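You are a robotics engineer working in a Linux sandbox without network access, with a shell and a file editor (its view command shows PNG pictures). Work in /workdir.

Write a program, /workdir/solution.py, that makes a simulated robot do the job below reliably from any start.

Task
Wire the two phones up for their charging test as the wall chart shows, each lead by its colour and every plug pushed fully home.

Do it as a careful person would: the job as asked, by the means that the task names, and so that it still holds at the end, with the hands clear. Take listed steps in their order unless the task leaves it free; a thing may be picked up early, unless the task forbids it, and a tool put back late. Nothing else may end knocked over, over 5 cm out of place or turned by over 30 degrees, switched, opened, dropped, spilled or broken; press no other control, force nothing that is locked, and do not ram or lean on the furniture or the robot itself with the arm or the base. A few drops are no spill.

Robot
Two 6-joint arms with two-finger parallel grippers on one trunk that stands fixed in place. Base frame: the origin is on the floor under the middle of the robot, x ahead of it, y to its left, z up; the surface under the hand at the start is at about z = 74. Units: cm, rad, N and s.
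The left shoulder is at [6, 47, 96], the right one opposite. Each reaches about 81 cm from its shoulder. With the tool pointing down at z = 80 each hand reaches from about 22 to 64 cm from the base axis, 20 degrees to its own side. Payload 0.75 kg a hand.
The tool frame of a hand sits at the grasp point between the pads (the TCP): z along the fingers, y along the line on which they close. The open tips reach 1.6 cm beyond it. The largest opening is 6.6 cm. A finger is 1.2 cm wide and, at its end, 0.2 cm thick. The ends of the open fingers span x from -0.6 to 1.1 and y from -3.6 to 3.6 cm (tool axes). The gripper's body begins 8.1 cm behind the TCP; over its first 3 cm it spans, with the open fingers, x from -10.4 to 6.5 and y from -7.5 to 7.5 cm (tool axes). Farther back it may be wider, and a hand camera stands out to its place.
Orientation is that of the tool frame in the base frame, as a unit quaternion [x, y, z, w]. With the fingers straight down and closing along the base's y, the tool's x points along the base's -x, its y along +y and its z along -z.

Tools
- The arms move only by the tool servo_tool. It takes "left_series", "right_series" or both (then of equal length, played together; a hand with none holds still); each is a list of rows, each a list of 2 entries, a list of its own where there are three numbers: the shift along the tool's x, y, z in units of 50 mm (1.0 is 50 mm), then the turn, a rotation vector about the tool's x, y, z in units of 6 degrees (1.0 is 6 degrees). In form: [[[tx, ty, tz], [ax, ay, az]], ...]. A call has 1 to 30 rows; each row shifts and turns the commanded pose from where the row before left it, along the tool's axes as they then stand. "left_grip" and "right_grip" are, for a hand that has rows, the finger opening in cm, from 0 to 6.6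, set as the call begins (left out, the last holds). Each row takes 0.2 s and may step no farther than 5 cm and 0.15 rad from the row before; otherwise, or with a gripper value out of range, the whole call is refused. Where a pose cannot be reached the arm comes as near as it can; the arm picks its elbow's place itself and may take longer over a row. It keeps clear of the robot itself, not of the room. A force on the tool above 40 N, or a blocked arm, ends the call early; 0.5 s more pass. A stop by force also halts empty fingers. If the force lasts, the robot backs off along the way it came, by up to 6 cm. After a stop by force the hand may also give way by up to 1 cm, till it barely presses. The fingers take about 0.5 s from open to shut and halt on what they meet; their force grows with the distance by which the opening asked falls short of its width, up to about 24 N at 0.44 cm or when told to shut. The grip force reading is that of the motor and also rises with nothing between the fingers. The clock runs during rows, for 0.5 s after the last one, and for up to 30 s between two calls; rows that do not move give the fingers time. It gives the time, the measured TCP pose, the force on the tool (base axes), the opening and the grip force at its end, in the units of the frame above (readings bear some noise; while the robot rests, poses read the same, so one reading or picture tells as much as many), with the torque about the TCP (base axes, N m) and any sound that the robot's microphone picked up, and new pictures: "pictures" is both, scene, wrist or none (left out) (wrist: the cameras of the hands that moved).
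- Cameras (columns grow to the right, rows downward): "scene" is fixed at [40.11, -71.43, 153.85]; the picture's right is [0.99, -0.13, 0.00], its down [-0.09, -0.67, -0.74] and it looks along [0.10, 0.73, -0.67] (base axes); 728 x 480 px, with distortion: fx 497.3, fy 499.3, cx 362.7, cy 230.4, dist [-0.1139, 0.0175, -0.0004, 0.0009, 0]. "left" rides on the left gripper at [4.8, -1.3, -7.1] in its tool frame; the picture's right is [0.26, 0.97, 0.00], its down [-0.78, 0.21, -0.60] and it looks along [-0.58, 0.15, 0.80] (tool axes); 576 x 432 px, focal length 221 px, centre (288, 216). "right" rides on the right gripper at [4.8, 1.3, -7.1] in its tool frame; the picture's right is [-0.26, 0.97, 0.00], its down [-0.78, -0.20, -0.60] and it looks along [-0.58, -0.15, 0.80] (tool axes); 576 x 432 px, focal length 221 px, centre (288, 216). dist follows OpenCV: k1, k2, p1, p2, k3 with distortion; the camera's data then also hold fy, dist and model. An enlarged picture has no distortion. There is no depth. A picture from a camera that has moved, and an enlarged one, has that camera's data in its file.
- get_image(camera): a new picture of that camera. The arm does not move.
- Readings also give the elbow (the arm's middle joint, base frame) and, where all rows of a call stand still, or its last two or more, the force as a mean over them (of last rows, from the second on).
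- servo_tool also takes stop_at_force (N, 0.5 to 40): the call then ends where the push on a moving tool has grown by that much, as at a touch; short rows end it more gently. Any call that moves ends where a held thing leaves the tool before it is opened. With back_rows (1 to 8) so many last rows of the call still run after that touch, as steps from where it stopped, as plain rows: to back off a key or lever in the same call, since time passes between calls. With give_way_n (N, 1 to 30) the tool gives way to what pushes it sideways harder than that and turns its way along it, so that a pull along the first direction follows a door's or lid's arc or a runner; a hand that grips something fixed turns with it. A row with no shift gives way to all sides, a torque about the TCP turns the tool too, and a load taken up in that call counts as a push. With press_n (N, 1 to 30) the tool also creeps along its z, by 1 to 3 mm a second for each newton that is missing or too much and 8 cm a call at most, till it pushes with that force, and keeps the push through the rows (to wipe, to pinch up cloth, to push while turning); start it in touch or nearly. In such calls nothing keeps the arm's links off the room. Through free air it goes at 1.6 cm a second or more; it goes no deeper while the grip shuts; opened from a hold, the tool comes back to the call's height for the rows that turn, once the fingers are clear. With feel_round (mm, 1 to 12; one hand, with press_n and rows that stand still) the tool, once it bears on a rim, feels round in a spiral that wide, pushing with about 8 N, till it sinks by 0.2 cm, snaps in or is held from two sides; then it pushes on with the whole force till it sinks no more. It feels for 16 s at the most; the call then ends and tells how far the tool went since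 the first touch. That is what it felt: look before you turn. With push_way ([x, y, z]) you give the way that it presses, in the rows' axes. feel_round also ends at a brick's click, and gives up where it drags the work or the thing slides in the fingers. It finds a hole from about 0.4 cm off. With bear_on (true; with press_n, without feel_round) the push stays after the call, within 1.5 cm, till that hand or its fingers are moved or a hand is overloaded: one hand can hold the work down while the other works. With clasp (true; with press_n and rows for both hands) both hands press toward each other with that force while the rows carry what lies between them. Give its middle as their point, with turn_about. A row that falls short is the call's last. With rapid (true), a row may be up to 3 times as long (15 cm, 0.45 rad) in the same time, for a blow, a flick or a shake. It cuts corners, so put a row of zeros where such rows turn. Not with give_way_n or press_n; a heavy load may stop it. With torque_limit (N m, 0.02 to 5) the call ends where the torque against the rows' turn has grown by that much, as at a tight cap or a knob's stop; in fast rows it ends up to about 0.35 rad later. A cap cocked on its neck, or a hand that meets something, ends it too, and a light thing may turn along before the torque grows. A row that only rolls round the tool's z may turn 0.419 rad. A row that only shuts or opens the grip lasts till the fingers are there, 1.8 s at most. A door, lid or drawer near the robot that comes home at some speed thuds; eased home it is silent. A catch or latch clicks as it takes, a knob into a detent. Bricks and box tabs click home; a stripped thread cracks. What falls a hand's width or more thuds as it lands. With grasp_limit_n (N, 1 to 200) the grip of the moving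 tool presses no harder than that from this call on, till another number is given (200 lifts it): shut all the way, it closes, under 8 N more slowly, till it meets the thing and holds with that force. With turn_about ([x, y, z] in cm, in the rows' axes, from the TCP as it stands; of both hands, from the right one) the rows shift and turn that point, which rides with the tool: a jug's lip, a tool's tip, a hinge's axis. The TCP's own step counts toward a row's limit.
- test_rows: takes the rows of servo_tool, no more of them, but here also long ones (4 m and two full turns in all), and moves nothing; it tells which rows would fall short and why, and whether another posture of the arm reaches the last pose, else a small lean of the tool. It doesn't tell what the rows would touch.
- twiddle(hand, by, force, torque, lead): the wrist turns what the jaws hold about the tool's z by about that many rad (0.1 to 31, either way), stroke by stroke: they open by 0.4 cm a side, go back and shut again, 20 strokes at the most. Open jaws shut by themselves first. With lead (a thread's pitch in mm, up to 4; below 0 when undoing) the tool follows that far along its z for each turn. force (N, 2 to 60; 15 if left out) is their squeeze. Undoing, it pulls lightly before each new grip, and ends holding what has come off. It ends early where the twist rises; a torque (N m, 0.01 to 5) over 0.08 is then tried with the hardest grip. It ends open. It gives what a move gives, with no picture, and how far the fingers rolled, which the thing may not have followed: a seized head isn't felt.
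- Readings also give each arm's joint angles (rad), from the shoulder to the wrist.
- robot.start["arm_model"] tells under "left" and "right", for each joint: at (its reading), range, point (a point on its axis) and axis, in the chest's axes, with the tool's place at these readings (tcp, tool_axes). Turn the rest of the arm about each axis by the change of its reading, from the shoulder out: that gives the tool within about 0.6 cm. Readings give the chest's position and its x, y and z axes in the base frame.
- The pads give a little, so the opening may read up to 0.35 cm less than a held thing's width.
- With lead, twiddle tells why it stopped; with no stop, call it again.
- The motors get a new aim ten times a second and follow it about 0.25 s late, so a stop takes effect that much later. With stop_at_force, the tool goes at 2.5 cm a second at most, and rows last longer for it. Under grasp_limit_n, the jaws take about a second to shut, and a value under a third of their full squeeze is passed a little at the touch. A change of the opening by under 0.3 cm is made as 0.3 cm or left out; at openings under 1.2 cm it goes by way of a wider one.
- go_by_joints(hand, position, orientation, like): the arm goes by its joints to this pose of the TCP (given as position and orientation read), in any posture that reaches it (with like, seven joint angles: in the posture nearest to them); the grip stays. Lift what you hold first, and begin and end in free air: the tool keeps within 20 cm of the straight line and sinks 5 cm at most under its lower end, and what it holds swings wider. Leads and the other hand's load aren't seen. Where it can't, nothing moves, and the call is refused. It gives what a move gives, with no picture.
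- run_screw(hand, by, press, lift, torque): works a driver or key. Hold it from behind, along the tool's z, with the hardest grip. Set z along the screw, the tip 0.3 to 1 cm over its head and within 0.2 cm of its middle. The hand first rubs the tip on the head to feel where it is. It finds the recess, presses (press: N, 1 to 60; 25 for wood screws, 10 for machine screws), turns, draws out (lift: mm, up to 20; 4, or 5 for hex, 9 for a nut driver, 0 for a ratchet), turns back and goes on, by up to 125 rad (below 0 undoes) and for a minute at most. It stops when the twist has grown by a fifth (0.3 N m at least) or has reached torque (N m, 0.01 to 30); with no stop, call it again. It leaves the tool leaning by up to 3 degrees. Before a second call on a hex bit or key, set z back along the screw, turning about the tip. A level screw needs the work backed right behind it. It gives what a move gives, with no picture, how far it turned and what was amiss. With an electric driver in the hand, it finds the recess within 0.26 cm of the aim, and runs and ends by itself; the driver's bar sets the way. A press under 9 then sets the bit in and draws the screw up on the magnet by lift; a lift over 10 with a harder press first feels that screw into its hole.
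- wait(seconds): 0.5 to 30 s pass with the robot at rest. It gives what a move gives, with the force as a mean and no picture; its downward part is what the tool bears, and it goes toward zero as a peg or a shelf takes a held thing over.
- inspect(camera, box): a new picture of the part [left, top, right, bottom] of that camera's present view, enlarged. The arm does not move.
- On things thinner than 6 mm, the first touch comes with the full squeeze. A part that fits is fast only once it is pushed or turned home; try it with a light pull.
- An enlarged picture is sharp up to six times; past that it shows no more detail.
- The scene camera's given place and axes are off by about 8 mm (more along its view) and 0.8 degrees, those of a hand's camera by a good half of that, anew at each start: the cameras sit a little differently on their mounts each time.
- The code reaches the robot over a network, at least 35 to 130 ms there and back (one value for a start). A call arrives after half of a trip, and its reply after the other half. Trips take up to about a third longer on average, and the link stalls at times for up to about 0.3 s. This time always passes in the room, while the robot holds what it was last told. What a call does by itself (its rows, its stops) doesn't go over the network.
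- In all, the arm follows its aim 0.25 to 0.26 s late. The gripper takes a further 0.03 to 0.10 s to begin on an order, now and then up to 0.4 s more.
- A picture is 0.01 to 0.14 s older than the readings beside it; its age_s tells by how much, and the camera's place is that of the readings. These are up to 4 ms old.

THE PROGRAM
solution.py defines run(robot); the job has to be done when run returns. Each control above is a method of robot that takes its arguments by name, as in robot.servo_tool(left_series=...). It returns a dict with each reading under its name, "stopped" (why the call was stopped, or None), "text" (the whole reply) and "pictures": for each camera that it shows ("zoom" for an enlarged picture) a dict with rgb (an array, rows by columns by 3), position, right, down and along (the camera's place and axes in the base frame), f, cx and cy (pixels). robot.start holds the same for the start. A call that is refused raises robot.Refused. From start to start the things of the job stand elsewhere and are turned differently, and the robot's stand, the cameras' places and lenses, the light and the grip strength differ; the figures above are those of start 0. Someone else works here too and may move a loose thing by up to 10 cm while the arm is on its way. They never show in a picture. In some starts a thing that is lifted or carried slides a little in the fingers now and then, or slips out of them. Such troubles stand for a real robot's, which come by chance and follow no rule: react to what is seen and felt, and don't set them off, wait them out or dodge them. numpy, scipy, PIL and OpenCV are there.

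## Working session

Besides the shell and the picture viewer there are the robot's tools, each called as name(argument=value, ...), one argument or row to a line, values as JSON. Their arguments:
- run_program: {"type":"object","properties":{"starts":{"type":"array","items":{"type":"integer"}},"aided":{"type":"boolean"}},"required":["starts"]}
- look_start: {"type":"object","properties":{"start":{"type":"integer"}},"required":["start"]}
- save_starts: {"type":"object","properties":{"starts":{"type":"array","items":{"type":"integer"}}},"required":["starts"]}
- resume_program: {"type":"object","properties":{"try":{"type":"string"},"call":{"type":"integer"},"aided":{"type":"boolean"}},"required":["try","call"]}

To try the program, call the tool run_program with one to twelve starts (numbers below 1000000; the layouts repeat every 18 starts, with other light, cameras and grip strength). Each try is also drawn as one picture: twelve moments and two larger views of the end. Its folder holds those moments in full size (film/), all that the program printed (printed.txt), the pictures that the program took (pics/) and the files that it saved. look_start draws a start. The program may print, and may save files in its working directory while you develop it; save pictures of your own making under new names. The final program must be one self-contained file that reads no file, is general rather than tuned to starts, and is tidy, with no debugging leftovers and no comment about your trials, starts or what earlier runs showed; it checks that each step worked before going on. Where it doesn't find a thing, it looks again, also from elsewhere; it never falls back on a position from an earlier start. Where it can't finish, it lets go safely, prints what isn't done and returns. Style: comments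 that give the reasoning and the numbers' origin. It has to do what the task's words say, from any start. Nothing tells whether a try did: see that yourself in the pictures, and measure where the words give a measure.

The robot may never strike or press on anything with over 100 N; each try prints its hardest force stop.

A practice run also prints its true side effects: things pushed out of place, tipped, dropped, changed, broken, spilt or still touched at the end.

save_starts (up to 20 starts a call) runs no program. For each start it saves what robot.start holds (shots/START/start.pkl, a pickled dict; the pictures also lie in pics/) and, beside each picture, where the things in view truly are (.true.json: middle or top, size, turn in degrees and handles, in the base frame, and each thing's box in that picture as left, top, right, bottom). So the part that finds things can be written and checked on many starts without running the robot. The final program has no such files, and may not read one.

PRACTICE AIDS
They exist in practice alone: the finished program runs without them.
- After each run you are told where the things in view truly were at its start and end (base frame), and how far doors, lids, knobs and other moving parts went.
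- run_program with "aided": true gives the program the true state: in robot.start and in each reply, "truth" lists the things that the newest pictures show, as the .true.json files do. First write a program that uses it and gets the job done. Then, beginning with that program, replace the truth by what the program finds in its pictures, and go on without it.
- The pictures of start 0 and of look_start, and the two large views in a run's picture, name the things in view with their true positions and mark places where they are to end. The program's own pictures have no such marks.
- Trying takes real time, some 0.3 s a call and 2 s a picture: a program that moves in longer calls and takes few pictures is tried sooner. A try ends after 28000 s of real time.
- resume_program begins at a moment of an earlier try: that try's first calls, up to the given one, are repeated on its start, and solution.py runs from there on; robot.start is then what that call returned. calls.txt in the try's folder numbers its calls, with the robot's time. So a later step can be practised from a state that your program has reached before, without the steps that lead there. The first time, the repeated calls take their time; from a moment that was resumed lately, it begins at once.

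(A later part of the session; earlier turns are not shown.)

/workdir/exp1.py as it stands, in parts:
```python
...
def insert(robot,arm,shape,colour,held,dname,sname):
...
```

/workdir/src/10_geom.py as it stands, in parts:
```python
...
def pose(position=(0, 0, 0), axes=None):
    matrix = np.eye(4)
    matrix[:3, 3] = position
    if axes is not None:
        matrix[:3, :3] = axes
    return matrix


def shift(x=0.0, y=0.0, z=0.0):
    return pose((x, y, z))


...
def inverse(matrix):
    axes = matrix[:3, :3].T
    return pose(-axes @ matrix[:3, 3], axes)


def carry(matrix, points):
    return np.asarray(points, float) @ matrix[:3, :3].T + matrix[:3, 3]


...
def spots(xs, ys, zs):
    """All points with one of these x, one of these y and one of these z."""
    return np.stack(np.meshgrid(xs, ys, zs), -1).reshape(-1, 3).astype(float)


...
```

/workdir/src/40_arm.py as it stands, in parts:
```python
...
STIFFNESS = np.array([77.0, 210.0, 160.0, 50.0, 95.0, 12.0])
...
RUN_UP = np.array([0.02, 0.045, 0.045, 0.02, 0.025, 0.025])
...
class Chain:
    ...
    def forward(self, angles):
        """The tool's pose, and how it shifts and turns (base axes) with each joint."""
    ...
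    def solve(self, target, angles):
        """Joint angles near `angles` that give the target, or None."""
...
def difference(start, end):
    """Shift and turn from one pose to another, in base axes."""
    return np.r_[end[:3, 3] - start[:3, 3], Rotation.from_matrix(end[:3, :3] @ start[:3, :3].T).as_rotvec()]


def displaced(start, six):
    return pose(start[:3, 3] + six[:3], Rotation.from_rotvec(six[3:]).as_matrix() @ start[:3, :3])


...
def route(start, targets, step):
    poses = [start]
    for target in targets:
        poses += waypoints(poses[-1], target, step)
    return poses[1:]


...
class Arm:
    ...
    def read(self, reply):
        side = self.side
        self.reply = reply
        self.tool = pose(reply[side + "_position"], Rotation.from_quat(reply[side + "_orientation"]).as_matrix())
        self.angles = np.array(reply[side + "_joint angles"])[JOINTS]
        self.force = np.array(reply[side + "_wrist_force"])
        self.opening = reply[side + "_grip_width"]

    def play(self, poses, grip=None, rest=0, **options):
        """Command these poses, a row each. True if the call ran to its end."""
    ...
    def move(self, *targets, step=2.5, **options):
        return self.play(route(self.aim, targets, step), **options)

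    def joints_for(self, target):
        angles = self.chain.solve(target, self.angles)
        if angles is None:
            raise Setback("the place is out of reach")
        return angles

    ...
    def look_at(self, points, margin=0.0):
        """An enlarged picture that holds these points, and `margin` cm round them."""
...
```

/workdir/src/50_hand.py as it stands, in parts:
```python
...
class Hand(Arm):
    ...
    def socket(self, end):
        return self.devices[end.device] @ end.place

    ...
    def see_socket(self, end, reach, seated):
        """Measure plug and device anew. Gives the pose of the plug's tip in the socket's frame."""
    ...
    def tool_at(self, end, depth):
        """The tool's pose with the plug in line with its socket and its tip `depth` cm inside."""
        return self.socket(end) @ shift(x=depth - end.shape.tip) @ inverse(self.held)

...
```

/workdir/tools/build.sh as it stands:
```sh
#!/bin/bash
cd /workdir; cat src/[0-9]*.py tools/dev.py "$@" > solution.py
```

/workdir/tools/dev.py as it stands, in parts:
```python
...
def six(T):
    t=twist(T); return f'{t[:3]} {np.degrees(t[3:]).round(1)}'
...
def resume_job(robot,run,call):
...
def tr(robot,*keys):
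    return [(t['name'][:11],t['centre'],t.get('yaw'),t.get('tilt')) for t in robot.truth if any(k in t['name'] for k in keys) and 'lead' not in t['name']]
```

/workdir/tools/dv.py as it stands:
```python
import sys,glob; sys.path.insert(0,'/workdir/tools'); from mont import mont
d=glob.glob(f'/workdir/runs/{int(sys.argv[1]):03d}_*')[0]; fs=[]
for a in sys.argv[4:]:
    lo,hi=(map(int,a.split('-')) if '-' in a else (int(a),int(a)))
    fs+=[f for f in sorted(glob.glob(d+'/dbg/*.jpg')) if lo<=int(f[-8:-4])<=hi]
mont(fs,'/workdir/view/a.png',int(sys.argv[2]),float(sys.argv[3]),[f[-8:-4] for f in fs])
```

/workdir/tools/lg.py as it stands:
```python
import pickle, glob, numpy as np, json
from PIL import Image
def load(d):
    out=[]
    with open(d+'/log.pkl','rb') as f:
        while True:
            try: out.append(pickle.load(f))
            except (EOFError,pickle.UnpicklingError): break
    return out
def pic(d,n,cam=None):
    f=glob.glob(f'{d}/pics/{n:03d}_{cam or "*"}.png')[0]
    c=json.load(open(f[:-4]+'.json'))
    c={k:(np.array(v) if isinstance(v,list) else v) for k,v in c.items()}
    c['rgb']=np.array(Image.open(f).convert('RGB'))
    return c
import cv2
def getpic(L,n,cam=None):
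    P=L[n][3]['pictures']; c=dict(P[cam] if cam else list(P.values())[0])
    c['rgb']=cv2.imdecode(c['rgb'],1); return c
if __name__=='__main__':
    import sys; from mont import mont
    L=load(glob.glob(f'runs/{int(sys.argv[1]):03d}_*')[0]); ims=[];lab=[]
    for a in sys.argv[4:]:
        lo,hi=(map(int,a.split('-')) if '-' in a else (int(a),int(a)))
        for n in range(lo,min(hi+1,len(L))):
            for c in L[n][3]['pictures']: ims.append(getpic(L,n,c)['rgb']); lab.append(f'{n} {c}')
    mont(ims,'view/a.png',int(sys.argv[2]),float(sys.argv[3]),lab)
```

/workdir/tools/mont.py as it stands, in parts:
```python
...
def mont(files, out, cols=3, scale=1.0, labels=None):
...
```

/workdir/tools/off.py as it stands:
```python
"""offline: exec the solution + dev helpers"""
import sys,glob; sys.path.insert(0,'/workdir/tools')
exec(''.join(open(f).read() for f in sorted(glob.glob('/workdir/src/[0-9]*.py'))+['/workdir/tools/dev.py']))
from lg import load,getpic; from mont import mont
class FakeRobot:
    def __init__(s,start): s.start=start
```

resume_program(
  try="013_start0",
  call=264,
  aided=true,
)

```text
start 0: the program ran to its end; ended at 526 s after 68 calls; force stops 0; side effects: ct white lead b is still touched; picture: runs/018_start0/film.png
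truly, at the start (base frame, cm): red lead middle [30.4, 6.1, 74.3]; red banana plug middle [41.2, 12.4, 74.5], turned -79.0 degrees; red banana plug middle [42.8, 4.6, 74.5], turned -79.0 degrees; black lead middle [30.4, 30.5, 74.3]; black banana plug middle [42.8, 31.3, 74.5], turned -105.0 degrees; black banana plug middle [40.7, 23.6, 74.5], turned -105.0 degrees; blue lead middle [27.3, -7.2, 74.2]; blue wide usb plug middle [38.7, -3.1, 74.5], turned -90.0 degrees; blue small usb plug middle [38.8, -11.1, 74.4], turned -90.0 degrees; white lead middle [34.9, -19.7, 74.2]; white wide usb plug middle [46.7, -22.2, 74.5], turned -121.0 degrees; white small usb plug middle [42.6, -29.1, 74.4], turned -121.0 degrees; charge meter middle [58.0, 5.5, 78.8], turned -90.0 degrees; bench supply middle [60.4, 25.3, 81.5], turned -92.0 degrees; phone holder middle [61.3, -17.6, 76.3], turned -89.0 degrees
truly, at the end (base frame, cm): red lead middle [33.6, 12.5, 74.3]; red banana plug middle [47.3, 15.9, 74.5], turned -92.0 degrees; red banana plug middle [43.0, 5.1, 74.5], turned -100.0 degrees; black lead middle [30.1, 28.4, 74.3]; black banana plug middle [42.8, 30.6, 74.5], turned -92.0 degrees; black banana plug middle [40.8, 23.4, 74.5], turned -95.0 degrees; blue lead middle [24.2, -2.1, 74.2]; blue wide usb plug middle [37.3, -3.0, 74.5], turned -103.0 degrees; blue small usb plug middle [33.1, -5.3, 74.4], turned -84.0 degrees; white lead middle [40.7, -10.5, 75.1]; white wide usb plug middle [45.2, -19.8, 74.5], turned -166.0 degrees; white small usb plug middle [51.6, -11.7, 77.8], turned -89.0 degrees; phone holder middle [61.3, -17.6, 76.3], turned -89.0 degrees; charge meter middle [60.0, 6.7, 78.8], turned -100.0 degrees; bench supply middle [60.3, 25.3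, 81.5], turned -92.0 degrees
cal [-0.75  0.14  0.23] [0.6 0.6 0.3]
cal [-0.43  0.18  0.07] [ 0.2 -0.1 -0.3]
cal [-0.43 -0.1   0.1 ] [ 0.2 -0.3  0.4]
cal [-0.46  0.05  0.09] [ 0.  -0.2  0.3]
rep [-0.41 -0.02  0.08] [-0.2 -0.1 -0.1] [-0.2 -0.1 -0.1]
rep [-0.44  0.09  0.07] [-0.1  0.1 -0. ] [-0.2  0.1 -0.2]
rep [-0.41  0.08 -0.01] [-0.5 -0.  -0.3] [ 0.1 -0.2 -0.1]
rep [-0.38  0.13  0.02] [-0.1 -0.4 -0.2] [ 0.2 -0.2 -0.1]
rep [-0.4   0.06  0.08] [ 0.  -0.2 -0. ] [0.2 0.2 0. ]
[0 0] [ 0.09  0.2  -0.05] [-0.3  0.4  0.3] [-3.2 -0.8  0.8]
[ 0.   -0.08] [ 0.11  0.33 -0.26] [-0.3  0.2 -0. ] [-2.6 -0.6  0.8]
[0.   0.08] [0.06 0.28 0.01] [-0.1  0.1  0. ] [-3.3 -0.6  1.3]
[ 0.   -0.16] [ 0.11  0.27 -0.27] [-0.5  0.2 -0.1] [-3.7 -1.1  1.2]
[0.   0.16] [0.06 0.33 0.09] [0.1 0.  0.3] [-2.4 -0.1  0.7]
[-0.08  0.  ] [ 0.09  0.25 -0.05] [ 0.3 -0.2  0.2] [-2.5 -0.1  0.8]
[-0.08 -0.08] [ 0.11  0.29 -0.22] [-0.4 -0.1 -0.1] [-3.6 -0.2  1.3]
[-0.08  0.08] [ 0.08  0.3  -0.04] [-0.3  0.1 -0. ] [-4.6 -0.8  1.6]
[-0.08 -0.16] [ 0.12  0.28 -0.32] [-0.6  0.1 -0.2] [-3.4 -1.2  1.2]
[-0.08  0.16] [0.08 0.27 0.03] [-0.2 -0.1  0. ] [-4.5 -1.3  1.6]
[0.08 0.  ] [ 0.11  0.38 -0.19] [-0.4 -0.1  0.1] [-4.2 -1.2  1. ]
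[ 0.08 -0.08] [ 0.12  0.44 -0.3 ] [-0.8 -0.1 -0. ] [-2.5 -1.   0.6]
[0.08 0.08] [ 0.1   0.38 -0.11] [-0.6 -0.4 -0. ] [-3.7 -0.8  1. ]
[ 0.08 -0.16] [ 0.1   0.5  -0.42] [-0.9  0.  -0.1] [-3.6 -1.1  0.4]
[0.08 0.16] [ 0.07  0.48 -0.03] [-0.9 -0.2 -0.1] [-3.  -1.1  0.7]
[-0.16  0.  ] [ 0.09  0.32 -0.2 ] [-1.  -0.3 -0.1] [-4.1 -0.7  1.4]
[-0.16 -0.08] [ 0.11  0.37 -0.3 ] [-1.  -0.3 -0.1] [-2.7 -0.6  0.6]
[-0.16  0.08] [ 0.08  0.28 -0.1 ] [-0.9 -0.5 -0. ] [-4.  -0.7  1.3]
[-0.16 -0.16] [ 0.09  0.22 -0.47] [-1.1 -0.5 -0.6] [-4.3 -1.1  1. ]
[-0.16  0.16] [ 0.08  0.31 -0.2 ] [-1.4 -0.5 -0.7] [-5.2 -1.2  1.4]
[0.16 0.  ] [ 0.09  0.6  -0.32] [-1.  -0.6 -0.8] [-3.5 -0.4  0.4]
[ 0.16 -0.08] [ 0.09  0.57 -0.38] [-1.2 -0.5 -0.8] [-3.4 -1.2  0.8]
[0.16 0.08] [ 0.06  0.59 -0.27] [-1.2 -0.8 -0.7] [-4.3 -1.2  0.9]
[ 0.16 -0.16] [ 0.08  0.6  -0.44] [-1.2 -1.1 -0.8] [-4.3 -1.3  1.4]
[0.16 0.16] [ 0.09  0.52 -0.14] [-1.3 -1.  -1. ] [-4.4 -1.6  1.1]
[('white small', [51.6, -11.7, 77.8], -89.0, 91), ('phone holde', [61.3, -17.6, 76.3], -89.0, 0)]
```

```bash
cd /workdir; cat > /tmp/a.py <<'EOF'
exec(open('/workdir/tools/off.py').read())
d='/workdir/runs/018_start0'; L=load(d)
S={}
f=open(d+'/states.pkl','rb')
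while True:
    try: n,hs,homes=pickle.load(f); S[n]=hs[1]
    except EOFError: break
T0=None
for n,name,kw,r in L:
    if name=='servo_tool' and n+2 in S:
        s=S[n+1]
        T=s['tool']
        if n==9: T0=T; a0=s['aim']; q0=s['angles']; h0=s['held']; d0=s['devices']['holder']
        if T0 is not None: print(n,six(displaced(np.eye(4),difference(a0,s['aim'])))[:20],'| tool',six(displaced(np.eye(4),difference(T0,T))),((s['angles']-q0)*1000).round(),'| held',six(inverse(h0)@s['held']),'| dev',six(inverse(d0)@s['devices']['holder']))
EOF
python3 /tmp/a.py
```

```text
9 [0. 0. 0.] [0. 0. 0. | tool [0. 0. 0.] [0. 0. 0.] [0. 0. 0. 0. 0. 0.] | held [0. 0. 0.] [0. 0. 0.] | dev [0. 0. 0.] [0. 0. 0.]
11 [0. 0. 0.] [ 0.  0.  | tool [-0.05  0.02  0.02] [0.3 0.3 0.3] [ -4.  -3.   3.  13.  -9. -14.] | held [0. 0. 0.] [ 0.  -0.1  0.1] | dev [ 0.01 -0.02 -0.01] [ 0.2 -0.   0.3]
13 [0. 0. 0.] [ 0. -0.  | tool [-0.05  0.01 -0.06] [-0.2  0.1  0.2] [ -2.   0.   0.   6.  -2. -11.] | held [ 0.01 -0.   -0.  ] [ 0.1 -0.2 -0. ] | dev [ 0.02 -0.03 -0.04] [ 0.3 -0.   0.4]
15 [0. 0. 0.] [0. 0. 0. | tool [ 0.    0.05 -0.06] [ 0.2 -0.1  0.3] [-2.  0.  2. -5. -9.  2.] | held [0. 0. 0.] [ 0.2 -0.2  0.1] | dev [ 0.04 -0.02 -0.02] [ 0.3 -0.   0.5]
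17 [0. 0. 0.] [0. 0. 0. | tool [ 0.    0.02 -0.01] [0.2 0.  0.1] [-2. -1.  2.  2. -5. -2.] | held [-0.    0.01  0.01] [ 0.2 -0.2  0.3] | dev [ 0.02 -0.02 -0.  ] [ 0.1 -0.   0.3]
19 [0.77 0.05 0.01] [0. | tool [ 0.53  0.18 -0.14] [-0.2  0.6  0.2] [ -9.  16. -37.  42.  10. -56.] | held [0.   0.01 0.01] [ 0.1 -0.2  0.2] | dev [ 0.05 -0.02 -0.03] [ 0.1 -0.1  0.1]
21 [ 0.77  0.04 -0.07]  | tool [ 0.53  0.26 -0.35] [-0.2  0.5  0.2] [ -7.  23. -37.  30.   7. -42.] | held [-0.    0.01  0.01] [ 0.4 -0.3  0.2] | dev [ 0.05 -0.05 -0.03] [ 0.3 -0.1  0.4]
23 [0.77 0.05 0.09] [-0 | tool [ 0.5   0.26 -0.09] [-0.   0.4  0.1] [ -7.  16. -33.  32.   7. -42.] | held [-0.    0.01  0.01] [ 0.3 -0.2  0.3] | dev [ 0.09 -0.01 -0.05] [ 0.2 -0.1  0.4]
25 [ 0.77  0.04 -0.15]  | tool [ 0.51  0.21 -0.35] [-0.2  0.5  0.2] [ -9.  21. -35.  30.   5. -42.] | held [0.01 0.   0.  ] [ 0.3 -0.3  0.2] | dev [ 0.09 -0.03 -0.03] [ 0.3 -0.1  0.5]
27 [0.77 0.05 0.17] [0. | tool [ 0.52  0.28 -0.01] [0.1 0.2 0.5] [ -9.  12. -30.  32.   2. -47.] | held [-0.01  0.01 -0.01] [ 0.5 -0.3  0.3] | dev [ 0.1  -0.04 -0.04] [ 0.3 -0.1  0.5]
29 [ 0.77 -0.03  0.02]  | tool [ 0.51  0.21 -0.11] [0.3 0.1 0.3] [ -9.  14. -26.  21.  -2. -32.] | held [0.   0.01 0.01] [ 0.5 -0.3  0.3] | dev [ 0.07 -0.01 -0.01] [ 0.2 -0.1  0.3]
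31 [ 0.77 -0.04 -0.06]  | tool [ 0.51  0.23 -0.3 ] [-0.2  0.4  0.2] [ -7.  21. -33.  27.   5. -39.] | held [-0.01  0.    0.01] [ 0.3 -0.4  0.2] | dev [ 0.05 -0.04 -0.03] [ 0.3 -0.   0.5]
33 [ 0.77 -0.03  0.1 ]  | tool [ 0.53  0.26 -0.15] [-0.2  0.5  0.1] [ -7.  18. -37.  37.  10. -47.] | held [-0.02  0.01  0.02] [ 0.3 -0.4  0.2] | dev [ 0.09 -0.05 -0.04] [ 0.2 -0.1  0.3]
35 [ 0.78 -0.04 -0.14]  | tool [ 0.53  0.22 -0.39] [-0.4  0.5 -0. ] [ -7.  25. -38.  30.  12. -40.] | held [-0.01  0.01  0.01] [ 0.3 -0.4  0.3] | dev [ 0.03 -0.05 -0.02] [ 0.3 -0.1  0.5]
37 [ 0.77 -0.03  0.18]  | tool [ 0.53  0.24 -0.06] [-0.   0.4  0.1] [ -7.  16. -35.  34.   9. -44.] | held [-0.01  0.01  0.01] [ 0.3 -0.4  0.3] | dev [ 0.07 -0.04 -0.03] [ 0.2 -0.1  0.3]
39 [0.76 0.13 0.01] [0. | tool [ 0.52  0.34 -0.28] [-0.3  0.5  0.1] [ -5.  23. -40.  34.  12. -44.] | held [0.   0.01 0.01] [ 0.3 -0.5  0.4] | dev [ 0.06 -0.04 -0.01] [ 0.2 -0.1  0.4]
41 [ 0.77  0.12 -0.07]  | tool [ 0.53  0.36 -0.37] [-0.3  0.5  0.3] [ -5.  26. -42.  34.  10. -46.] | held [0.   0.01 0.01] [ 0.1 -0.6  0.3] | dev [ 0.07 -0.06 -0.03] [ 0.3 -0.1  0.6]
43 [0.76 0.13 0.09] [-0 | tool [ 0.51  0.37 -0.21] [-0.2  0.3  0.2] [ -5.  21. -38.  27.   9. -39.] | held [0.   0.   0.01] [-0.  -0.6  0.2] | dev [ 0.05 -0.02 -0.03] [ 0.2 -0.   0.4]
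45 [ 0.77  0.12 -0.15]  | tool [ 0.52  0.44 -0.52] [-0.3  0.5  0.3] [ -5.  30. -45.  37.  10. -47.] | held [-0.02  0.01  0.03] [-0.1 -0.6  0.2] | dev [ 0.06 -0.05 -0.03] [ 0.3 -0.1  0.6]
47 [0.76 0.13 0.17] [0. | tool [ 0.52  0.44 -0.13] [-0.3  0.5  0.3] [ -5.  21. -44.  39.  14. -51.] | held [-0.    0.    0.02] [-0.1 -0.6  0.2] | dev [ 0.14 -0.03 -0.03] [ 0.3 -0.1  0.5]
49 [ 0.78 -0.11  0.02]  | tool [ 0.53  0.25 -0.31] [-0.3  0.4  0.1] [ -7.  21. -37.  30.   9. -42.] | held [-0.02  0.01  0.02] [-0.2 -0.7  0.3] | dev [ 0.09 -0.04 -0.03] [ 0.3 -0.1  0.6]
51 [ 0.78 -0.12 -0.06]  | tool [ 0.52  0.3  -0.38] [-0.3  0.5  0.5] [ -7.  25. -38.  32.   7. -47.] | held [-0.    0.    0.01] [-0.1 -0.8  0.1] | dev [ 0.09 -0.04 -0.04] [ 0.4 -0.1  0.6]
53 [ 0.78 -0.11  0.1 ]  | tool [ 0.54  0.26 -0.21] [-0.2  0.2  0.3] [ -7.  19. -33.  28.   5. -42.] | held [-0.02  0.    0.02] [-0.1 -0.8  0.1] | dev [ 0.07 -0.   -0.03] [ 0.3 -0.   0.5]
55 [ 0.78 -0.12 -0.14]  | tool [ 0.53  0.19 -0.56] [-0.2  0.5  0.2] [ -9.  26. -35.  28.   5. -39.] | held [-0.03 -0.01  0.  ] [-0.3 -1.  -0.2] | dev [ 0.05 -0.04 -0.03] [ 0.3 -0.1  0.5]
57 [ 0.77 -0.11  0.18]  | tool [ 0.53  0.28 -0.28] [-0.5  0.5  0.1] [ -7.  23. -44.  39.  16. -51.] | held [-0.04 -0.01  0.01] [-0.4 -1.1 -0.2] | dev [ 0.08 -0.05 -0.03] [ 0.3 -0.1  0.5]
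59 [0.76 0.21 0.01] [ 0 | tool [ 0.51  0.55 -0.4 ] [-0.   0.6 -0. ] [ -5.  30. -51.  44.  14. -49.] | held [-0.03 -0.01  0.01] [-0.3 -1.2 -0.2] | dev [ 0.1  -0.05 -0.05] [ 0.4 -0.1  0.7]
61 [ 0.76  0.2  -0.07]  | tool [ 0.52  0.52 -0.45] [-0.3  0.7  0. ] [ -5.  32. -54.  48.  17. -56.] | held [-0.03 -0.01  0.01] [-0.4 -1.3 -0.2] | dev [ 0.11 -0.08 -0.04] [ 0.4 -0.1  0.7]
63 [0.76 0.21 0.09] [0. | tool [ 0.52  0.53 -0.36] [-0.2  0.6  0.3] [ -5.  28. -49.  42.  12. -54.] | held [-0.03 -0.01  0.01] [-0.4 -1.5 -0.3] | dev [ 0.12 -0.04 -0.05] [ 0.5 -0.1  0.8]
65 [ 0.76  0.2  -0.15]  | tool [ 0.52  0.54 -0.58] [-0.2  0.5  0.1] [ -4.  33. -51.  34.  12. -40.] | held [-0.04 -0.01  0.02] [-0.3 -1.5 -0.2] | dev [ 0.1  -0.04 -0.06] [ 0.5 -0.1  0.8]
```

```bash
cd /workdir; grep -E "tip|PLAN|SETB" runs/013_start0/notes.txt | cut -c1-110; head -c 900 runs/018_start0/calls.txt
```

```text
10 L PLAN black banana plug into supply MINUS 0.57 48
11 L SETBACK black banana plug into supply MINUS the arm was held up on its way
22 L PLAN black banana plug into meter MINUS 0.71 52
33 L tip [-5.22  0.92  6.25] [ 0.5 -0.5 -0.2] 1.0 91 32
36 L tip [-3.5   0.11 -0.57] [1.8 0.1 0.7] 1.0 31 17
38 L tip [-0.29 -0.13 -0.14] [-0.5 -0.6  0.6] 1.0 41 16
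40 L tip [-0.8   0.12  0.06] [ 0.1 -0.1  0.1] 1.0 34 12
46 L tip [ 1.08  0.04 -0.27] [1.  2.7 0.4] 1.0 43 9
51 L tip [ 1.62  0.52 -0.49] [-1.5  2.5  1.4] 0.61 38 1
58 L SETBACK black banana plug into meter MINUS the plug does not snap home
69 L PLAN red banana plug into supply PLUS 0.95 52
80 L tip [-4.42  0.51  7.29] [ 0.8 -0.5  1.3] 0.94 94 32
83 L tip [-2.33  0.    0.54] [ 0.  -0.6 -0.1] 1.0 29 9
85 L tip [-0.71 -0.12  0.05] [ 0.1 -0.3 -0.1] 1.0 34 14
88 L tip [ 1.22  0.03 -0.1 ] [0.1 0.6 0.4] 1.0 42 7
96 L tip [1.57 0.04 0.05] [-1.   0.2 -0.8] 1.0 48 3
101 L SETBACK red banana plug into supply PLUS the plug does not snap home
112 L PLAN red banana plug into meter PLUS 0.84 56
123 L tip [-4.97  0.5   6.36] [ 0.5 -0.7  0.4] 1.0 108 24
126 L tip [-2.46  0.03  0.22] [ 0.2 -0.8  0. ] 0.98 41 15
128 L tip [-0.8  -0.1   0.04] [0.5 0.5 0.1] 0.98 45 15
134 L tip [ 1.07  0.02 -0.03] [0.2 0.9 0.5] 1.0 50 7
140 L tip [1.09 2.09 0.08] [-2.2 -0.2  4.9] 0.55 32 0
147 L SETBACK red banana plug into meter PLUS the plug does not snap home
157 L PLAN blue wide USB plug into meter OUT B 0.65 56
168 L tip [-4.97  0.49  5.48] [1.2 1.2 0.3] 1.0 41 4
171 L tip [-2.71  0.18 -0.25] [-0.4 -0.  -1.3] 1.0 39 20
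173 L tip [-0.8  -0.04 -0.08] [0.1 0.8 0.3] 1.0 36 14
179 L tip [ 0.01 -0.54  0.22] [ 0.8  1.4 -3.3] 0.96 25 0
185 L SETBACK blue wide USB plug into meter OUT B the plug does not find the hole
201 R PLAN blue small USB plug into holder blue phone 1.0 56
214 R tip [-6.73  4.34  5.87] [ 1.9 -1.1  5.2] 0.88 61 18
217 R tip [-5.69  5.65  0.28] [0.5 0.7 5.8] 0.94 15 0
223 L SETBACK blue small USB plug into holder blue phone the device is not where it was
232 L PLAN white wide USB plug into meter OUT A 0.0 76
232 L SETBACK white wide USB plug into meter OUT A the plug cannot be reached
242 R PLAN white small USB plug into holder white phone 1.0 56
255 R tip [-7.66  4.32  6.68] [0.4 0.1 4.4] 0.92 74 24
258 R tip [-4.85  5.01 -0.37] [0.4 0.1 5.7] 1.0 21 0
260 R tip [-0.84  0.82  0.2 ] [0.3 0.4 0.1] 0.87 20 5
262 R tip [-0.54 -0.1   0.21] [ 0.6 -0.3  0.3] 0.9 19 0
264 R tip [-0.77  0.13  0.02] [-0.6  0.1 -0.7] 0.91 30 14
267 R tip [ 0.57 -0.18 -0.14] [-0.1  1.3  4.2] 0.8 20 0
275 R tip [ 0.53  0.22 -0.19] [-1.  19.   6.8] 0.77 23 0
280 L SETBACK white small USB plug into holder white phone the plug does not snap home
1 2.4 s servo_tool
2 4.4 s servo_tool
3 4.5 s get_image
4 8.6 s servo_tool
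5 11.2 s servo_tool
6 11.3 s get_image
7 14.7 s servo_tool
8 14.8 s get_image
9 15.6 s inspect
10 15.8 s inspect
11 18.5 s servo_tool
12 20.3 s servo_tool
13 22.5 s servo_tool
14 25.1 s servo_tool
15 25.2 s get_image
16 29.3 s servo_tool
17 31.9 s servo_tool
18 32.0 s get_image
19 35.7 s servo_tool
20 35.8 s get_image
21 36.7 s inspect
22 36.9 s inspect
23 40.0 s servo_tool
24 40.1 s inspect
25 42.8 s servo_tool
26 42.9 s inspect
27 45.2 s servo_tool
28 45.3 s inspect
29 47.3 s servo_tool
30 49.3 s servo_tool
31 49.4 s inspect
32 52.4 s servo_tool
33 52.5 s inspect
34 54.3 s servo_tool
35 56.5 s servo_tool
36 56.6 s inspect
37 59.0 s servo_tool
38 59.1 s inspect
39 61.6 s servo_tool
40 61.7 s inspect
41 64.0 s servo_tool
42 68.3 s servo_tool
43 71.3 s servo_tool
44 73.5 s servo_tool
45 79.5 s servo_tool
46 79.6 s 
```

```bash
cd /workdir; python3 tools/dv.py 18 2 1.2 18 20
```

```text
(no output)
```

View /workdir/view/a.png

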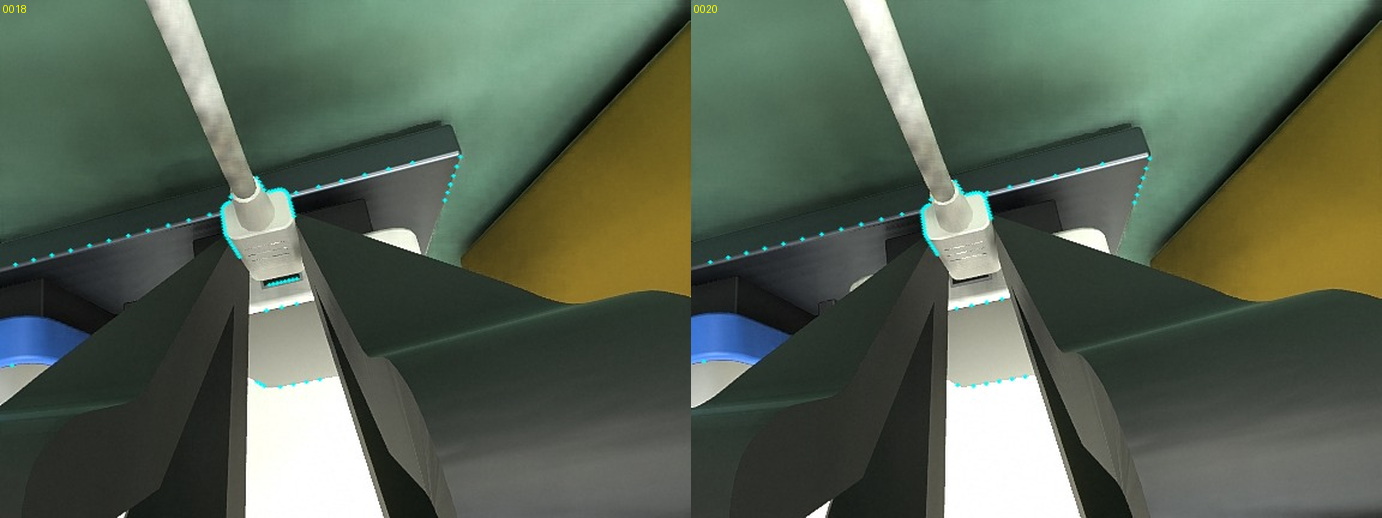

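```bash
cd /workdir; cat > tools/exp10.py <<'EOF'
def wrench(h):
    return np.r_[h.reply.get(h.side+'_mean force',h.force),h.reply[h.side+'_torque']]
def arrive2(h,aim,way,distance=2.0,more=0):
    angles=h.joints_for(aim)
    travel=np.linalg.solve(h.chain.forward(angles)[1],np.r_[way*distance,0,0,0])
    extra=np.sign(travel)*np.maximum(RUN_UP-np.abs(travel)*.6,0)
    poses=[h.chain.forward(angles-travel*l-extra*e)[0] for l,e in((1,1),(1,1),(.8,.5),(.6,.1),(.4,0),(.2,0))]
    return h.play(route(h.aim,poses+[aim],2.5)+[pose(way*.12*(k+1))@aim for k in range(more)],rest=3)
def trial(robot,job,h,end,keys):
    A=h.socket(end)[:3,:3]; s=np.array([-h.sign*.75,-.66]); n=np.array([-h.sign*.66,.75])
    for k in range(2):
        aim=displaced(h.aim,difference(h.tool,h.tool_at(end,-.4))); arrive2(h,aim,A[:,0]); t=h.see_socket(end,.4,[]); print('cal',six(t))
    base=displaced(h.aim,difference(h.tool,h.tool_at(end,-.4)))
    for p in(0,-.07,.07,-.14,.14,-.21,.21,0,-.07,.07):
        o=p*n-.2*s
        arrive2(h,pose(A@(0,*o))@base,A[:,0]); t0=h.see_socket(end,.2,[]); drag=wrench(h)
        base=displaced(base,0.7*difference(h.tool,pose(A@(0,*o))@h.tool_at(end,-.4)))
        arrive2(h,pose(A@(.4,*o))@base,A[:,0],more=6); f=A.T@(wrench(h)-drag)[:3]; t=h.see_socket(end,.3,[])
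        print(p,o,'free',t0[:3,3],'->',six(t),f.round(1))
        if t[0,3]>.25 or p==0: h.look_at(carry(h.socket(end),spots(0,(-1,1),(-1,1))))
    print(tr(robot,*keys))
def run(robot):
    if robot.start['clock']<400:
        robot,job=resume_job(robot,13,173); trial(robot,job,job.hands[0],job.ends[4],('blue w','meter'))
    else:
        robot,job=resume_job(robot,13,264); trial(robot,job,job.hands[1],job.ends[7],('white s','holder'))
EOF
tools/build.sh tools/exp10.py
```

```text
(no output)
```

resume_program(
  try="013_start0",
  call=264,
  aided=true,
)

```text
start 0: the program ran to its end; ended at 507 s after 46 calls; force stops 0; side effects: ct white lead b is still touched; picture: runs/019_start0/film.png
truly, at the start (base frame, cm): red lead middle [30.4, 6.1, 74.3]; red banana plug middle [41.2, 12.4, 74.5], turned -79.0 degrees; red banana plug middle [42.8, 4.6, 74.5], turned -79.0 degrees; black lead middle [30.4, 30.5, 74.3]; black banana plug middle [42.8, 31.3, 74.5], turned -105.0 degrees; black banana plug middle [40.7, 23.6, 74.5], turned -105.0 degrees; blue lead middle [27.3, -7.2, 74.2]; blue wide usb plug middle [38.7, -3.1, 74.5], turned -90.0 degrees; blue small usb plug middle [38.8, -11.1, 74.4], turned -90.0 degrees; white lead middle [34.9, -19.7, 74.2]; white wide usb plug middle [46.7, -22.2, 74.5], turned -121.0 degrees; white small usb plug middle [42.6, -29.1, 74.4], turned -121.0 degrees; charge meter middle [58.0, 5.5, 78.8], turned -90.0 degrees; bench supply middle [60.4, 25.3, 81.5], turned -92.0 degrees; phone holder middle [61.3, -17.6, 76.3], turned -89.0 degrees
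truly, at the end (base frame, cm): red lead middle [33.6, 12.5, 74.3]; red banana plug middle [47.3, 15.9, 74.5], turned -92.0 degrees; red banana plug middle [43.0, 5.1, 74.5], turned -100.0 degrees; black lead middle [30.1, 28.4, 74.3]; black banana plug middle [42.8, 30.6, 74.5], turned -92.0 degrees; black banana plug middle [40.8, 23.4, 74.5], turned -95.0 degrees; blue lead middle [24.2, -2.1, 74.2]; blue wide usb plug middle [37.3, -3.0, 74.5], turned -103.0 degrees; blue small usb plug middle [33.1, -5.3, 74.4], turned -85.0 degrees; white lead middle [40.8, -10.6, 75.4]; white wide usb plug middle [45.5, -20.1, 74.5], turned -165.0 degrees; white small usb plug middle [51.6, -12.1, 78.1], turned -91.0 degrees; phone holder middle [61.3, -17.6, 76.3], turned -89.0 degrees; charge meter middle [60.0, 6.7, 78.8], turned -100.0 degrees; bench supply middle [60.3, 25.3, 81.5], turned -92.0 degrees
cal [-0.77  0.04  0.23] [0.3 0.6 0.1]
cal [-0.45  0.2   0.17] [ 0.5 -0.5  0.2]
0 [-0.15  0.13] free [-0.36 -0.09  0.15] -> [0.08 0.11 0.05] [-0.1  0.5  0.6] [-7.3 -3.3  3.2]
-0.07 [-0.2   0.08] free [-0.35 -0.18  0.2 ] -> [0.11 0.08 0.04] [-0.3  0.5  0.6] [-6.  -2.6  3.4]
0.07 [-0.1   0.18] free [-0.46 -0.17  0.27] -> [0.1  0.12 0.11] [-0.8  0.9  0.3] [-8.6 -4.5  4.3]
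-0.14 [-0.24  0.03] free [-0.43 -0.23  0.08] -> [0.14 0.08 0.1 ] [-0.2  0.6  0.2] [-8.2 -3.5  4.7]
0.14 [-0.06  0.24] free [-0.43 -0.09  0.32] -> [0.08 0.32 0.04] [-0.3  0.6  0.3] [-7.  -1.7  2.5]
-0.21 [-0.29 -0.03] free [-0.37 -0.34  0.13] -> [0.14 0.07 0.09] [-0.3  0.1  0.1] [-8.7 -4.1  4.9]
0.21 [-0.01  0.29] free [-0.51 -0.05  0.35] -> [0.07 0.39 0.04] [-0.3  0.7  0.2] [-7.4 -2.2  2. ]
0 [-0.15  0.13] free [-0.3  -0.13  0.22] -> [0.11 0.11 0.1 ] [-0.2  0.8  0.1] [-7.7 -3.8  3.1]
-0.07 [-0.2   0.08] free [-0.42 -0.24  0.14] -> [0.13 0.09 0.08] [-0.2  0.6  0.1] [-9.1 -4.2  5.4]
0.07 [-0.1   0.18] free [-0.45 -0.17  0.21] -> [0.13 0.12 0.12] [-0.2  0.7  0.3] [-9.3 -4.1  5. ]
[('white small', [51.6, -12.1, 78.1], -91.0, 86), ('phone holde', [61.3, -17.6, 76.3], -89.0, 0)]
```

resume_program(
  try="013_start0",
  call=173,
  aided=true,
)

```text
start 0: the program ran to its end; ended at 354 s after 46 calls; force stops 0; side effects: ct blue lead a is still touched; picture: runs/020_start0/film.png
truly, at the start (base frame, cm): red lead middle [30.4, 6.1, 74.3]; red banana plug middle [41.2, 12.4, 74.5], turned -79.0 degrees; red banana plug middle [42.8, 4.6, 74.5], turned -79.0 degrees; black lead middle [30.4, 30.5, 74.3]; black banana plug middle [42.8, 31.3, 74.5], turned -105.0 degrees; black banana plug middle [40.7, 23.6, 74.5], turned -105.0 degrees; blue lead middle [27.3, -7.2, 74.2]; blue wide usb plug middle [38.7, -3.1, 74.5], turned -90.0 degrees; blue small usb plug middle [38.8, -11.1, 74.4], turned -90.0 degrees; white lead middle [34.9, -19.7, 74.2]; white wide usb plug middle [46.7, -22.2, 74.5], turned -121.0 degrees; white small usb plug middle [42.6, -29.1, 74.4], turned -121.0 degrees; charge meter middle [58.0, 5.5, 78.8], turned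 -90.0 degrees; bench supply middle [60.4, 25.3, 81.5], turned -92.0 degrees; phone holder middle [61.3, -17.6, 76.3], turned -89.0 degrees
truly, at the end (base frame, cm): red lead middle [33.6, 12.4, 74.3]; red banana plug middle [47.3, 15.8, 74.5], turned -92.0 degrees; red banana plug middle [43.1, 5.1, 74.5], turned -100.0 degrees; black lead middle [30.1, 28.4, 74.3]; black banana plug middle [42.8, 30.6, 74.5], turned -92.0 degrees; black banana plug middle [40.8, 23.4, 74.5], turned -95.0 degrees; blue lead middle [35.2, 1.1, 75.3]; blue wide usb plug middle [49.4, 1.2, 78.1], turned -102.0 degrees; blue small usb plug middle [39.2, -11.1, 74.4], turned -135.0 degrees; white lead middle [34.9, -19.7, 74.2]; white wide usb plug middle [46.7, -22.2, 74.5], turned -121.0 degrees; white small usb plug middle [42.6, -29.1, 74.4], turned -121.0 degrees; charge meter middle [59.8, 6.8, 78.8], turned -102.0 degrees; phone holder middle [61.3, -17.6, 76.3], turned -89.0 degrees; bench supply middle [60.3, 25.3, 81.5], turned -92.0 degrees
cal [-0.67 -0.04  0.1 ] [ 0.3 -3.  -0.7]
cal [-0.49 -0.06  0.17] [-0.6 -0.7 -0.1]
0 [0.15 0.13] free [-0.51  0.12  0.01] -> [ 0.18 -0.04  0.03] [0.2 1.2 0.1] [-8.1  4.7  3.6]
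-0.07 [0.2  0.08] free [-0.4   0.13  0.16] -> [ 0.19 -0.04  0.02] [ 0.3  0.8 -0.2] [-7.7  4.3  4.2]
0.07 [0.1  0.18] free [-0.47  0.21  0.22] -> [ 0.18 -0.04  0.02] [0.5 1.  0. ] [-8.3  4.6  3.9]
-0.14 [0.24 0.03] free [-0.42  0.22 -0.  ] -> [ 0.09 -0.08  0.05] [ 0.4 -2.8 -0.1] [-4.6  1.7  1.3]
0.14 [0.06 0.24] free [-0.6   0.02  0.41] -> [ 0.06 -0.1   0.06] [-0.1  0.2 -0.3] [-8.2  4.6  4.2]
-0.21 [ 0.29 -0.03] free [-0.52  0.31 -0.06] -> [ 0.19 -0.05  0.04] [ 0.2 -0.4 -0.2] [-7.8  4.1  3.9]
0.21 [0.01 0.29] free [-0.5   0.02  0.28] -> [-0.01 -0.45  0.03] [ 0.2  0.3 -0.2] [-7.7  3.4  2.1]
0 [0.15 0.13] free [-0.43  0.11  0.23] -> [ 0.2  -0.04  0.04] [ 0.5  0.4 -0. ] [-9.   5.   4.2]
-0.07 [0.2  0.08] free [-0.37  0.2   0.08] -> [ 0.2  -0.03  0.04] [0.9 0.7 0. ] [-9.4  4.9  4.9]
0.07 [0.1  0.18] free [-0.38  0.1   0.18] -> [ 0.19 -0.05  0.04] [ 0.4  1.3 -0.3] [-7.9  3.6  4. ]
[('blue wide u', [49.4, 1.2, 78.1], -102.0, 88), ('charge mete', [59.8, 6.8, 78.8], -102.0, 0)]
```

```bash
cd /workdir
cat > tools/exp11.py <<'EOF'
def wrench(h):
    return np.r_[h.reply.get(h.side+'_mean force',h.force),h.reply[h.side+'_torque']]
def bear(h,drag,point,force,gain=1.0,rest=3):
    angles=h.joints_for(h.aim); tool,rates=h.chain.forward(h.joints_for(h.tool)); rates=rates.copy(); rates[:3]/=100
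    miss=np.r_[force,np.cross((point-tool[:3,3])/100,force)]+wrench(h)-drag
    return h.move(h.chain.forward(angles+gain*rates.T@miss/STIFFNESS)[0],step=1.0,rest=rest)
def arrive2(h,aim,way,distance=2.0,more=0):
    angles=h.joints_for(aim)
    travel=np.linalg.solve(h.chain.forward(angles)[1],np.r_[way*distance,0,0,0])
    extra=np.sign(travel)*np.maximum(RUN_UP-np.abs(travel)*.6,0)
    poses=[h.chain.forward(angles-travel*l-extra*e)[0] for l,e in((1,1),(1,1),(.8,.5),(.6,.1),(.4,0),(.2,0))]
    return h.play(route(h.aim,poses+[aim],2.5)+[pose(way*.12*(k+1))@aim for k in range(more)],rest=3)
def trial(robot,job,h,end,keys):
    A=h.socket(end)[:3,:3]; s=np.array([-h.sign*.75,-.66]); n=np.array([-h.sign*.66,.75])
    for k in range(2):
        aim=displaced(h.aim,difference(h.tool,h.tool_at(end,-.4))); arrive2(h,aim,A[:,0]); t=h.see_socket(end,.4,[]); print('cal',six(t))
    base=displaced(h.aim,difference(h.tool,h.tool_at(end,-.4)))
    o=-.2*s
    arrive2(h,pose(A@(0,*o))@base,A[:,0]); t0=h.see_socket(end,.2,[]); drag=wrench(h)
    base=displaced(base,0.7*difference(h.tool,pose(A@(0,*o))@h.tool_at(end,-.4)))
    arrive2(h,pose(A@(.4,*o))@base,A[:,0],more=6); f=A.T@(wrench(h)-drag)[:3]; t=h.see_socket(end,.3,[])
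    print(o,'free',t0[:3,3],'->',six(t),f.round(1)); h.snapped=False
    for F in (5,5,6,7,8,9,10,11,12,13,14,16):
        ok=bear(h,drag,(h.tool@h.held@shift(x=end.shape.tip))[:3,3],F*A[:,0]); w=wrench(h)-drag; t=h.see_socket(end,.3,[])
        print(F,six(t),A.T@w[:3],w[3:],h.snapped,tr(robot,*keys)[-1:])
        if h.snapped or not ok: break
    h.look_at(carry(h.socket(end),spots(0,(-1,1),(-1,1))))
def run(robot):
    if robot.start['clock']<400:
        robot,job=resume_job(robot,13,173); trial(robot,job,job.hands[0],job.ends[4],('meter',))
    else:
        robot,job=resume_job(robot,13,264); trial(robot,job,job.hands[1],job.ends[7],('holder',))
EOF
tools/build.sh tools/exp11.py
```

```text
(no output)
```

resume_program(
  try="013_start0",
  call=264,
  aided=true,
)

```text
start 0: the program ran to its end; ended at 463 s after 33 calls; force stops 0; side effects: ct white lead b is still touched; picture: runs/021_start0/film.png
truly, at the start (base frame, cm): red lead middle [30.4, 6.1, 74.3]; red banana plug middle [41.2, 12.4, 74.5], turned -79.0 degrees; red banana plug middle [42.8, 4.6, 74.5], turned -79.0 degrees; black lead middle [30.4, 30.5, 74.3]; black banana plug middle [42.8, 31.3, 74.5], turned -105.0 degrees; black banana plug middle [40.7, 23.6, 74.5], turned -105.0 degrees; blue lead middle [27.3, -7.2, 74.2]; blue wide usb plug middle [38.7, -3.1, 74.5], turned -90.0 degrees; blue small usb plug middle [38.8, -11.1, 74.4], turned -90.0 degrees; white lead middle [34.9, -19.7, 74.2]; white wide usb plug middle [46.7, -22.2, 74.5], turned -121.0 degrees; white small usb plug middle [42.6, -29.1, 74.4], turned -121.0 degrees; charge meter middle [58.0, 5.5, 78.8], turned -90.0 degrees; bench supply middle [60.4, 25.3, 81.5], turned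 -92.0 degrees; phone holder middle [61.3, -17.6, 76.3], turned -89.0 degrees
truly, at the end (base frame, cm): red lead middle [33.6, 12.5, 74.3]; red banana plug middle [47.3, 15.9, 74.5], turned -92.0 degrees; red banana plug middle [43.0, 5.1, 74.5], turned -100.0 degrees; black lead middle [30.1, 28.4, 74.3]; black banana plug middle [42.8, 30.6, 74.5], turned -92.0 degrees; black banana plug middle [40.8, 23.4, 74.5], turned -95.0 degrees; blue lead middle [24.2, -2.1, 74.2]; blue wide usb plug middle [37.3, -3.0, 74.5], turned -103.0 degrees; blue small usb plug middle [33.1, -5.3, 74.4], turned -85.0 degrees; white lead middle [40.6, -10.6, 75.3]; white wide usb plug middle [44.6, -19.1, 74.5], turned -168.0 degrees; white small usb plug middle [52.3, -12.3, 78.1], turned -89.0 degrees; phone holder middle [61.3, -17.6, 76.3], turned -89.0 degrees; charge meter middle [60.0, 6.7, 78.8], turned -100.0 degrees; bench supply middle [60.3, 25.3, 81.5], turned -92.0 degrees
cal [-0.8   0.12  0.23] [ 0.3  0.7 -0.1]
cal [-0.4   0.12  0.06] [ 0.4 -0.5 -0.1]
[-0.15  0.13] free [-0.42 -0.11  0.23] -> [0.11 0.13 0.05] [-0.3  0.9  0.8] [-7.5 -3.4  2.6]
5 [0.09 0.12 0.05] [-0.4  1.   1.4] [-4.59  0.78  1.57] [-0.13  0.06  0.  ] False [('phone holde', [61.3, -17.6, 76.3], -89.0, 0)]
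5 [0.09 0.12 0.05] [-0.5  1.   1.5] [-5.63 -0.6  -0.07] [-0.02  0.14 -0.05] False [('phone holde', [61.3, -17.6, 76.3], -89.0, 0)]
6 [0.1  0.09 0.06] [-0.6  1.   1.7] [-4.9   0.52 -0.91] [ 0.01  0.15 -0.01] False [('phone holde', [61.3, -17.6, 76.3], -89.0, 0)]
7 [0.11 0.08 0.05] [-1.   1.   1.5] [-7.59  0.02 -0.17] [-0.06  0.06 -0.01] False [('phone holde', [61.3, -17.6, 76.3], -89.0, 0)]
8 [0.13 0.07 0.03] [-1.2  1.1  1.5] [-6.81  1.08  1.17] [-0.1   0.16 -0.11] False [('phone holde', [61.3, -17.6, 76.3], -89.0, 0)]
9 [0.12 0.06 0.04] [-1.2  1.2  1.5] [-8.95  0.33  0.25] [-0.18  0.22 -0.09] False [('phone holde', [61.3, -17.6, 76.3], -89.0, 0)]
10 [0.12 0.05 0.05] [-1.7  1.2  1.3] [-10.69  -0.77   0.52] [-0.19  0.19 -0.04] False [('phone holde', [61.3, -17.6, 76.3], -89.0, 0)]
11 [0.22 0.01 0.09] [-1.1  1.3  1.2] [-8.39  1.64 -3.25] [0.04 0.27 0.01] False [('phone holde', [61.3, -17.6, 76.3], -89.0, 0)]
12 [ 0.33 -0.    0.07] [-0.5  1.3  1.4] [-10.15   1.01  -0.74] [-0.15  0.24 -0.14] False [('phone holde', [61.3, -17.6, 76.3], -89.0, 0)]
13 [ 0.37 -0.01  0.07] [-0.3  1.4  1.6] [-12.12   0.49   0.32] [-0.1   0.2  -0.08] False [('phone holde', [61.3, -17.6, 76.3], -89.0, 0)]
14 [ 0.42 -0.01  0.07] [-0.2  1.3  1.5] [-14.12  -0.29  -0.52] [-0.02  0.27 -0.01] False [('phone holde', [61.3, -17.6, 76.3], -89.0, 0)]
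16 [ 0.72 -0.07  0.05] [-0.   1.1  1.3] [-13.7    2.43  -3.04] [-0.05  0.23  0.1 ] True [('phone holde', [61.3, -17.6, 76.3], -89.0, 0)]
```

resume_program(
  try="013_start0",
  call=173,
  aided=true,
)

```text
start 0: the program ran to its end; ended at 311 s after 33 calls; force stops 0; side effects: ct blue lead a is still touched; picture: runs/022_start0/film.png
truly, at the start (base frame, cm): red lead middle [30.4, 6.1, 74.3]; red banana plug middle [41.2, 12.4, 74.5], turned -79.0 degrees; red banana plug middle [42.8, 4.6, 74.5], turned -79.0 degrees; black lead middle [30.4, 30.5, 74.3]; black banana plug middle [42.8, 31.3, 74.5], turned -105.0 degrees; black banana plug middle [40.7, 23.6, 74.5], turned -105.0 degrees; blue lead middle [27.3, -7.2, 74.2]; blue wide usb plug middle [38.7, -3.1, 74.5], turned -90.0 degrees; blue small usb plug middle [38.8, -11.1, 74.4], turned -90.0 degrees; white lead middle [34.9, -19.7, 74.2]; white wide usb plug middle [46.7, -22.2, 74.5], turned -121.0 degrees; white small usb plug middle [42.6, -29.1, 74.4], turned -121.0 degrees; charge meter middle [58.0, 5.5, 78.8], turned -90.0 degrees; bench supply middle [60.4, 25.3, 81.5], turned -92.0 degrees; phone holder middle [61.3, -17.6, 76.3], turned -89.0 degrees
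truly, at the end (base frame, cm): red lead middle [33.6, 12.4, 74.3]; red banana plug middle [47.3, 15.8, 74.5], turned -92.0 degrees; red banana plug middle [43.1, 5.1, 74.5], turned -99.0 degrees; black lead middle [30.1, 28.4, 74.3]; black banana plug middle [40.8, 23.4, 74.5], turned -95.0 degrees; blue lead middle [36.0, 1.0, 75.2]; blue wide usb plug middle [50.6, 0.5, 78.0], turned -104.0 degrees; blue small usb plug middle [39.1, -11.1, 74.4], turned -132.0 degrees; white lead middle [34.9, -19.7, 74.2]; white wide usb plug middle [46.7, -22.2, 74.5], turned -121.0 degrees; white small usb plug middle [42.6, -29.1, 74.4], turned -121.0 degrees; charge meter middle [60.4, 6.4, 78.8], turned -98.0 degrees; phone holder middle [61.3, -17.6, 76.3], turned -89.0 degrees; bench supply middle [60.3, 25.3, 81.5], turned -92.0 degrees
cal [-0.67 -0.04  0.1 ] [ 0.3 -3.  -0.7]
cal [-0.49 -0.06  0.17] [-0.6 -0.7 -0.1]
[0.15 0.13] free [-0.46  0.14  0.12] -> [ 0.07 -0.09  0.04] [ 0.7  0.8 -0.3] [-8.8  5.1  4. ]
5 [ 0.22 -0.01  0.03] [0.7 1.2 0.2] [-4.84 -0.75  0.2 ] [ 0.02  0.14 -0.01] False [('charge mete', [59.8, 6.8, 78.8], -102.0, 0)]
5 [ 0.22 -0.01  0.03] [0.6 1.3 0.2] [-2.13 -1.89  0.1 ] [0.17 0.11 0.04] False [('charge mete', [59.8, 6.8, 78.8], -102.0, 0)]
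6 [ 0.24 -0.02  0.03] [ 0.8  1.4 -0.2] [-7.42  1.69  0.23] [0.11 0.09 0.01] False [('charge mete', [59.8, 6.8, 78.8], -102.0, 0)]
7 [ 0.31 -0.07  0.19] [ 0.1 -1.3 -0.9] [-2.72 -3.62 -2.64] [ 0.02  0.19 -0.03] False [('charge mete', [59.8, 6.8, 78.8], -102.0, 0)]
8 [ 0.35 -0.07  0.17] [-0.4 -1.5 -1.5] [-8.98  1.97  0.15] [0.12 0.21 0.07] False [('charge mete', [59.8, 6.8, 78.8], -102.0, 0)]
9 [ 0.39 -0.06  0.16] [-0.9 -1.4 -1.6] [-4.54 -3.81 -0.14] [0.15 0.17 0.08] False [('charge mete', [59.8, 6.8, 78.8], -102.0, 0)]
10 [ 0.42 -0.05  0.14] [-0.8 -1.3 -1.8] [-7.82 -0.98 -3.34] [0.24 0.25 0.02] False [('charge mete', [59.9, 6.7, 78.8], -101.0, 0)]
11 [ 0.45 -0.03  0.13] [-0.9 -1.4 -2.5] [-11.04  -0.32  -0.3 ] [0.07 0.16 0.03] False [('charge mete', [59.9, 6.7, 78.8], -101.0, 0)]
12 [ 0.47 -0.02  0.11] [-0.7 -1.2 -2.5] [-9.77 -1.76 -0.03] [ 0.2   0.26 -0.03] False [('charge mete', [60.0, 6.7, 78.8], -101.0, 0)]
13 [0.49 0.01 0.1 ] [-0.7 -1.4 -3.3] [-5.49 -4.34 -3.45] [0.12 0.31 0.07] False [('charge mete', [60.1, 6.6, 78.8], -100.0, 0)]
14 [ 0.5  -0.    0.11] [-1.  -1.8 -4.3] [-6.94 -5.08 -4.02] [0.12 0.36 0.04] False [('charge mete', [60.2, 6.5, 78.8], -99.0, 0)]
16 [ 0.5  -0.    0.11] [-1.4 -2.3 -5.3] [-8.58 -4.14 -4.69] [0.14 0.36 0.  ] False [('charge mete', [60.4, 6.4, 78.8], -98.0, 0)]
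```

```bash
cd /workdir; python3 - <<'EOF'
import sys; sys.path.insert(0,'tools')
from lg import *; from mont import mont
ims=[];lab=[]
for r,ns in(('021_start0',[33]),('022_start0',[33]),('020_start0',[9]),('019_start0',[9])):
    L=load('runs/'+r)
    for n in ns: ims.append(getpic(L,n)['rgb']); lab.append(f'{r} {n}')
L=load('runs/013_start0')
for n in (155,156,168,171):
    if L[n][3]['pictures']: ims.append(getpic(L,n)['rgb']); lab.append(f'13 {n}')
mont(ims,'view/a.png',4,0.7,lab)
EOF
```

```text
(no output)
```

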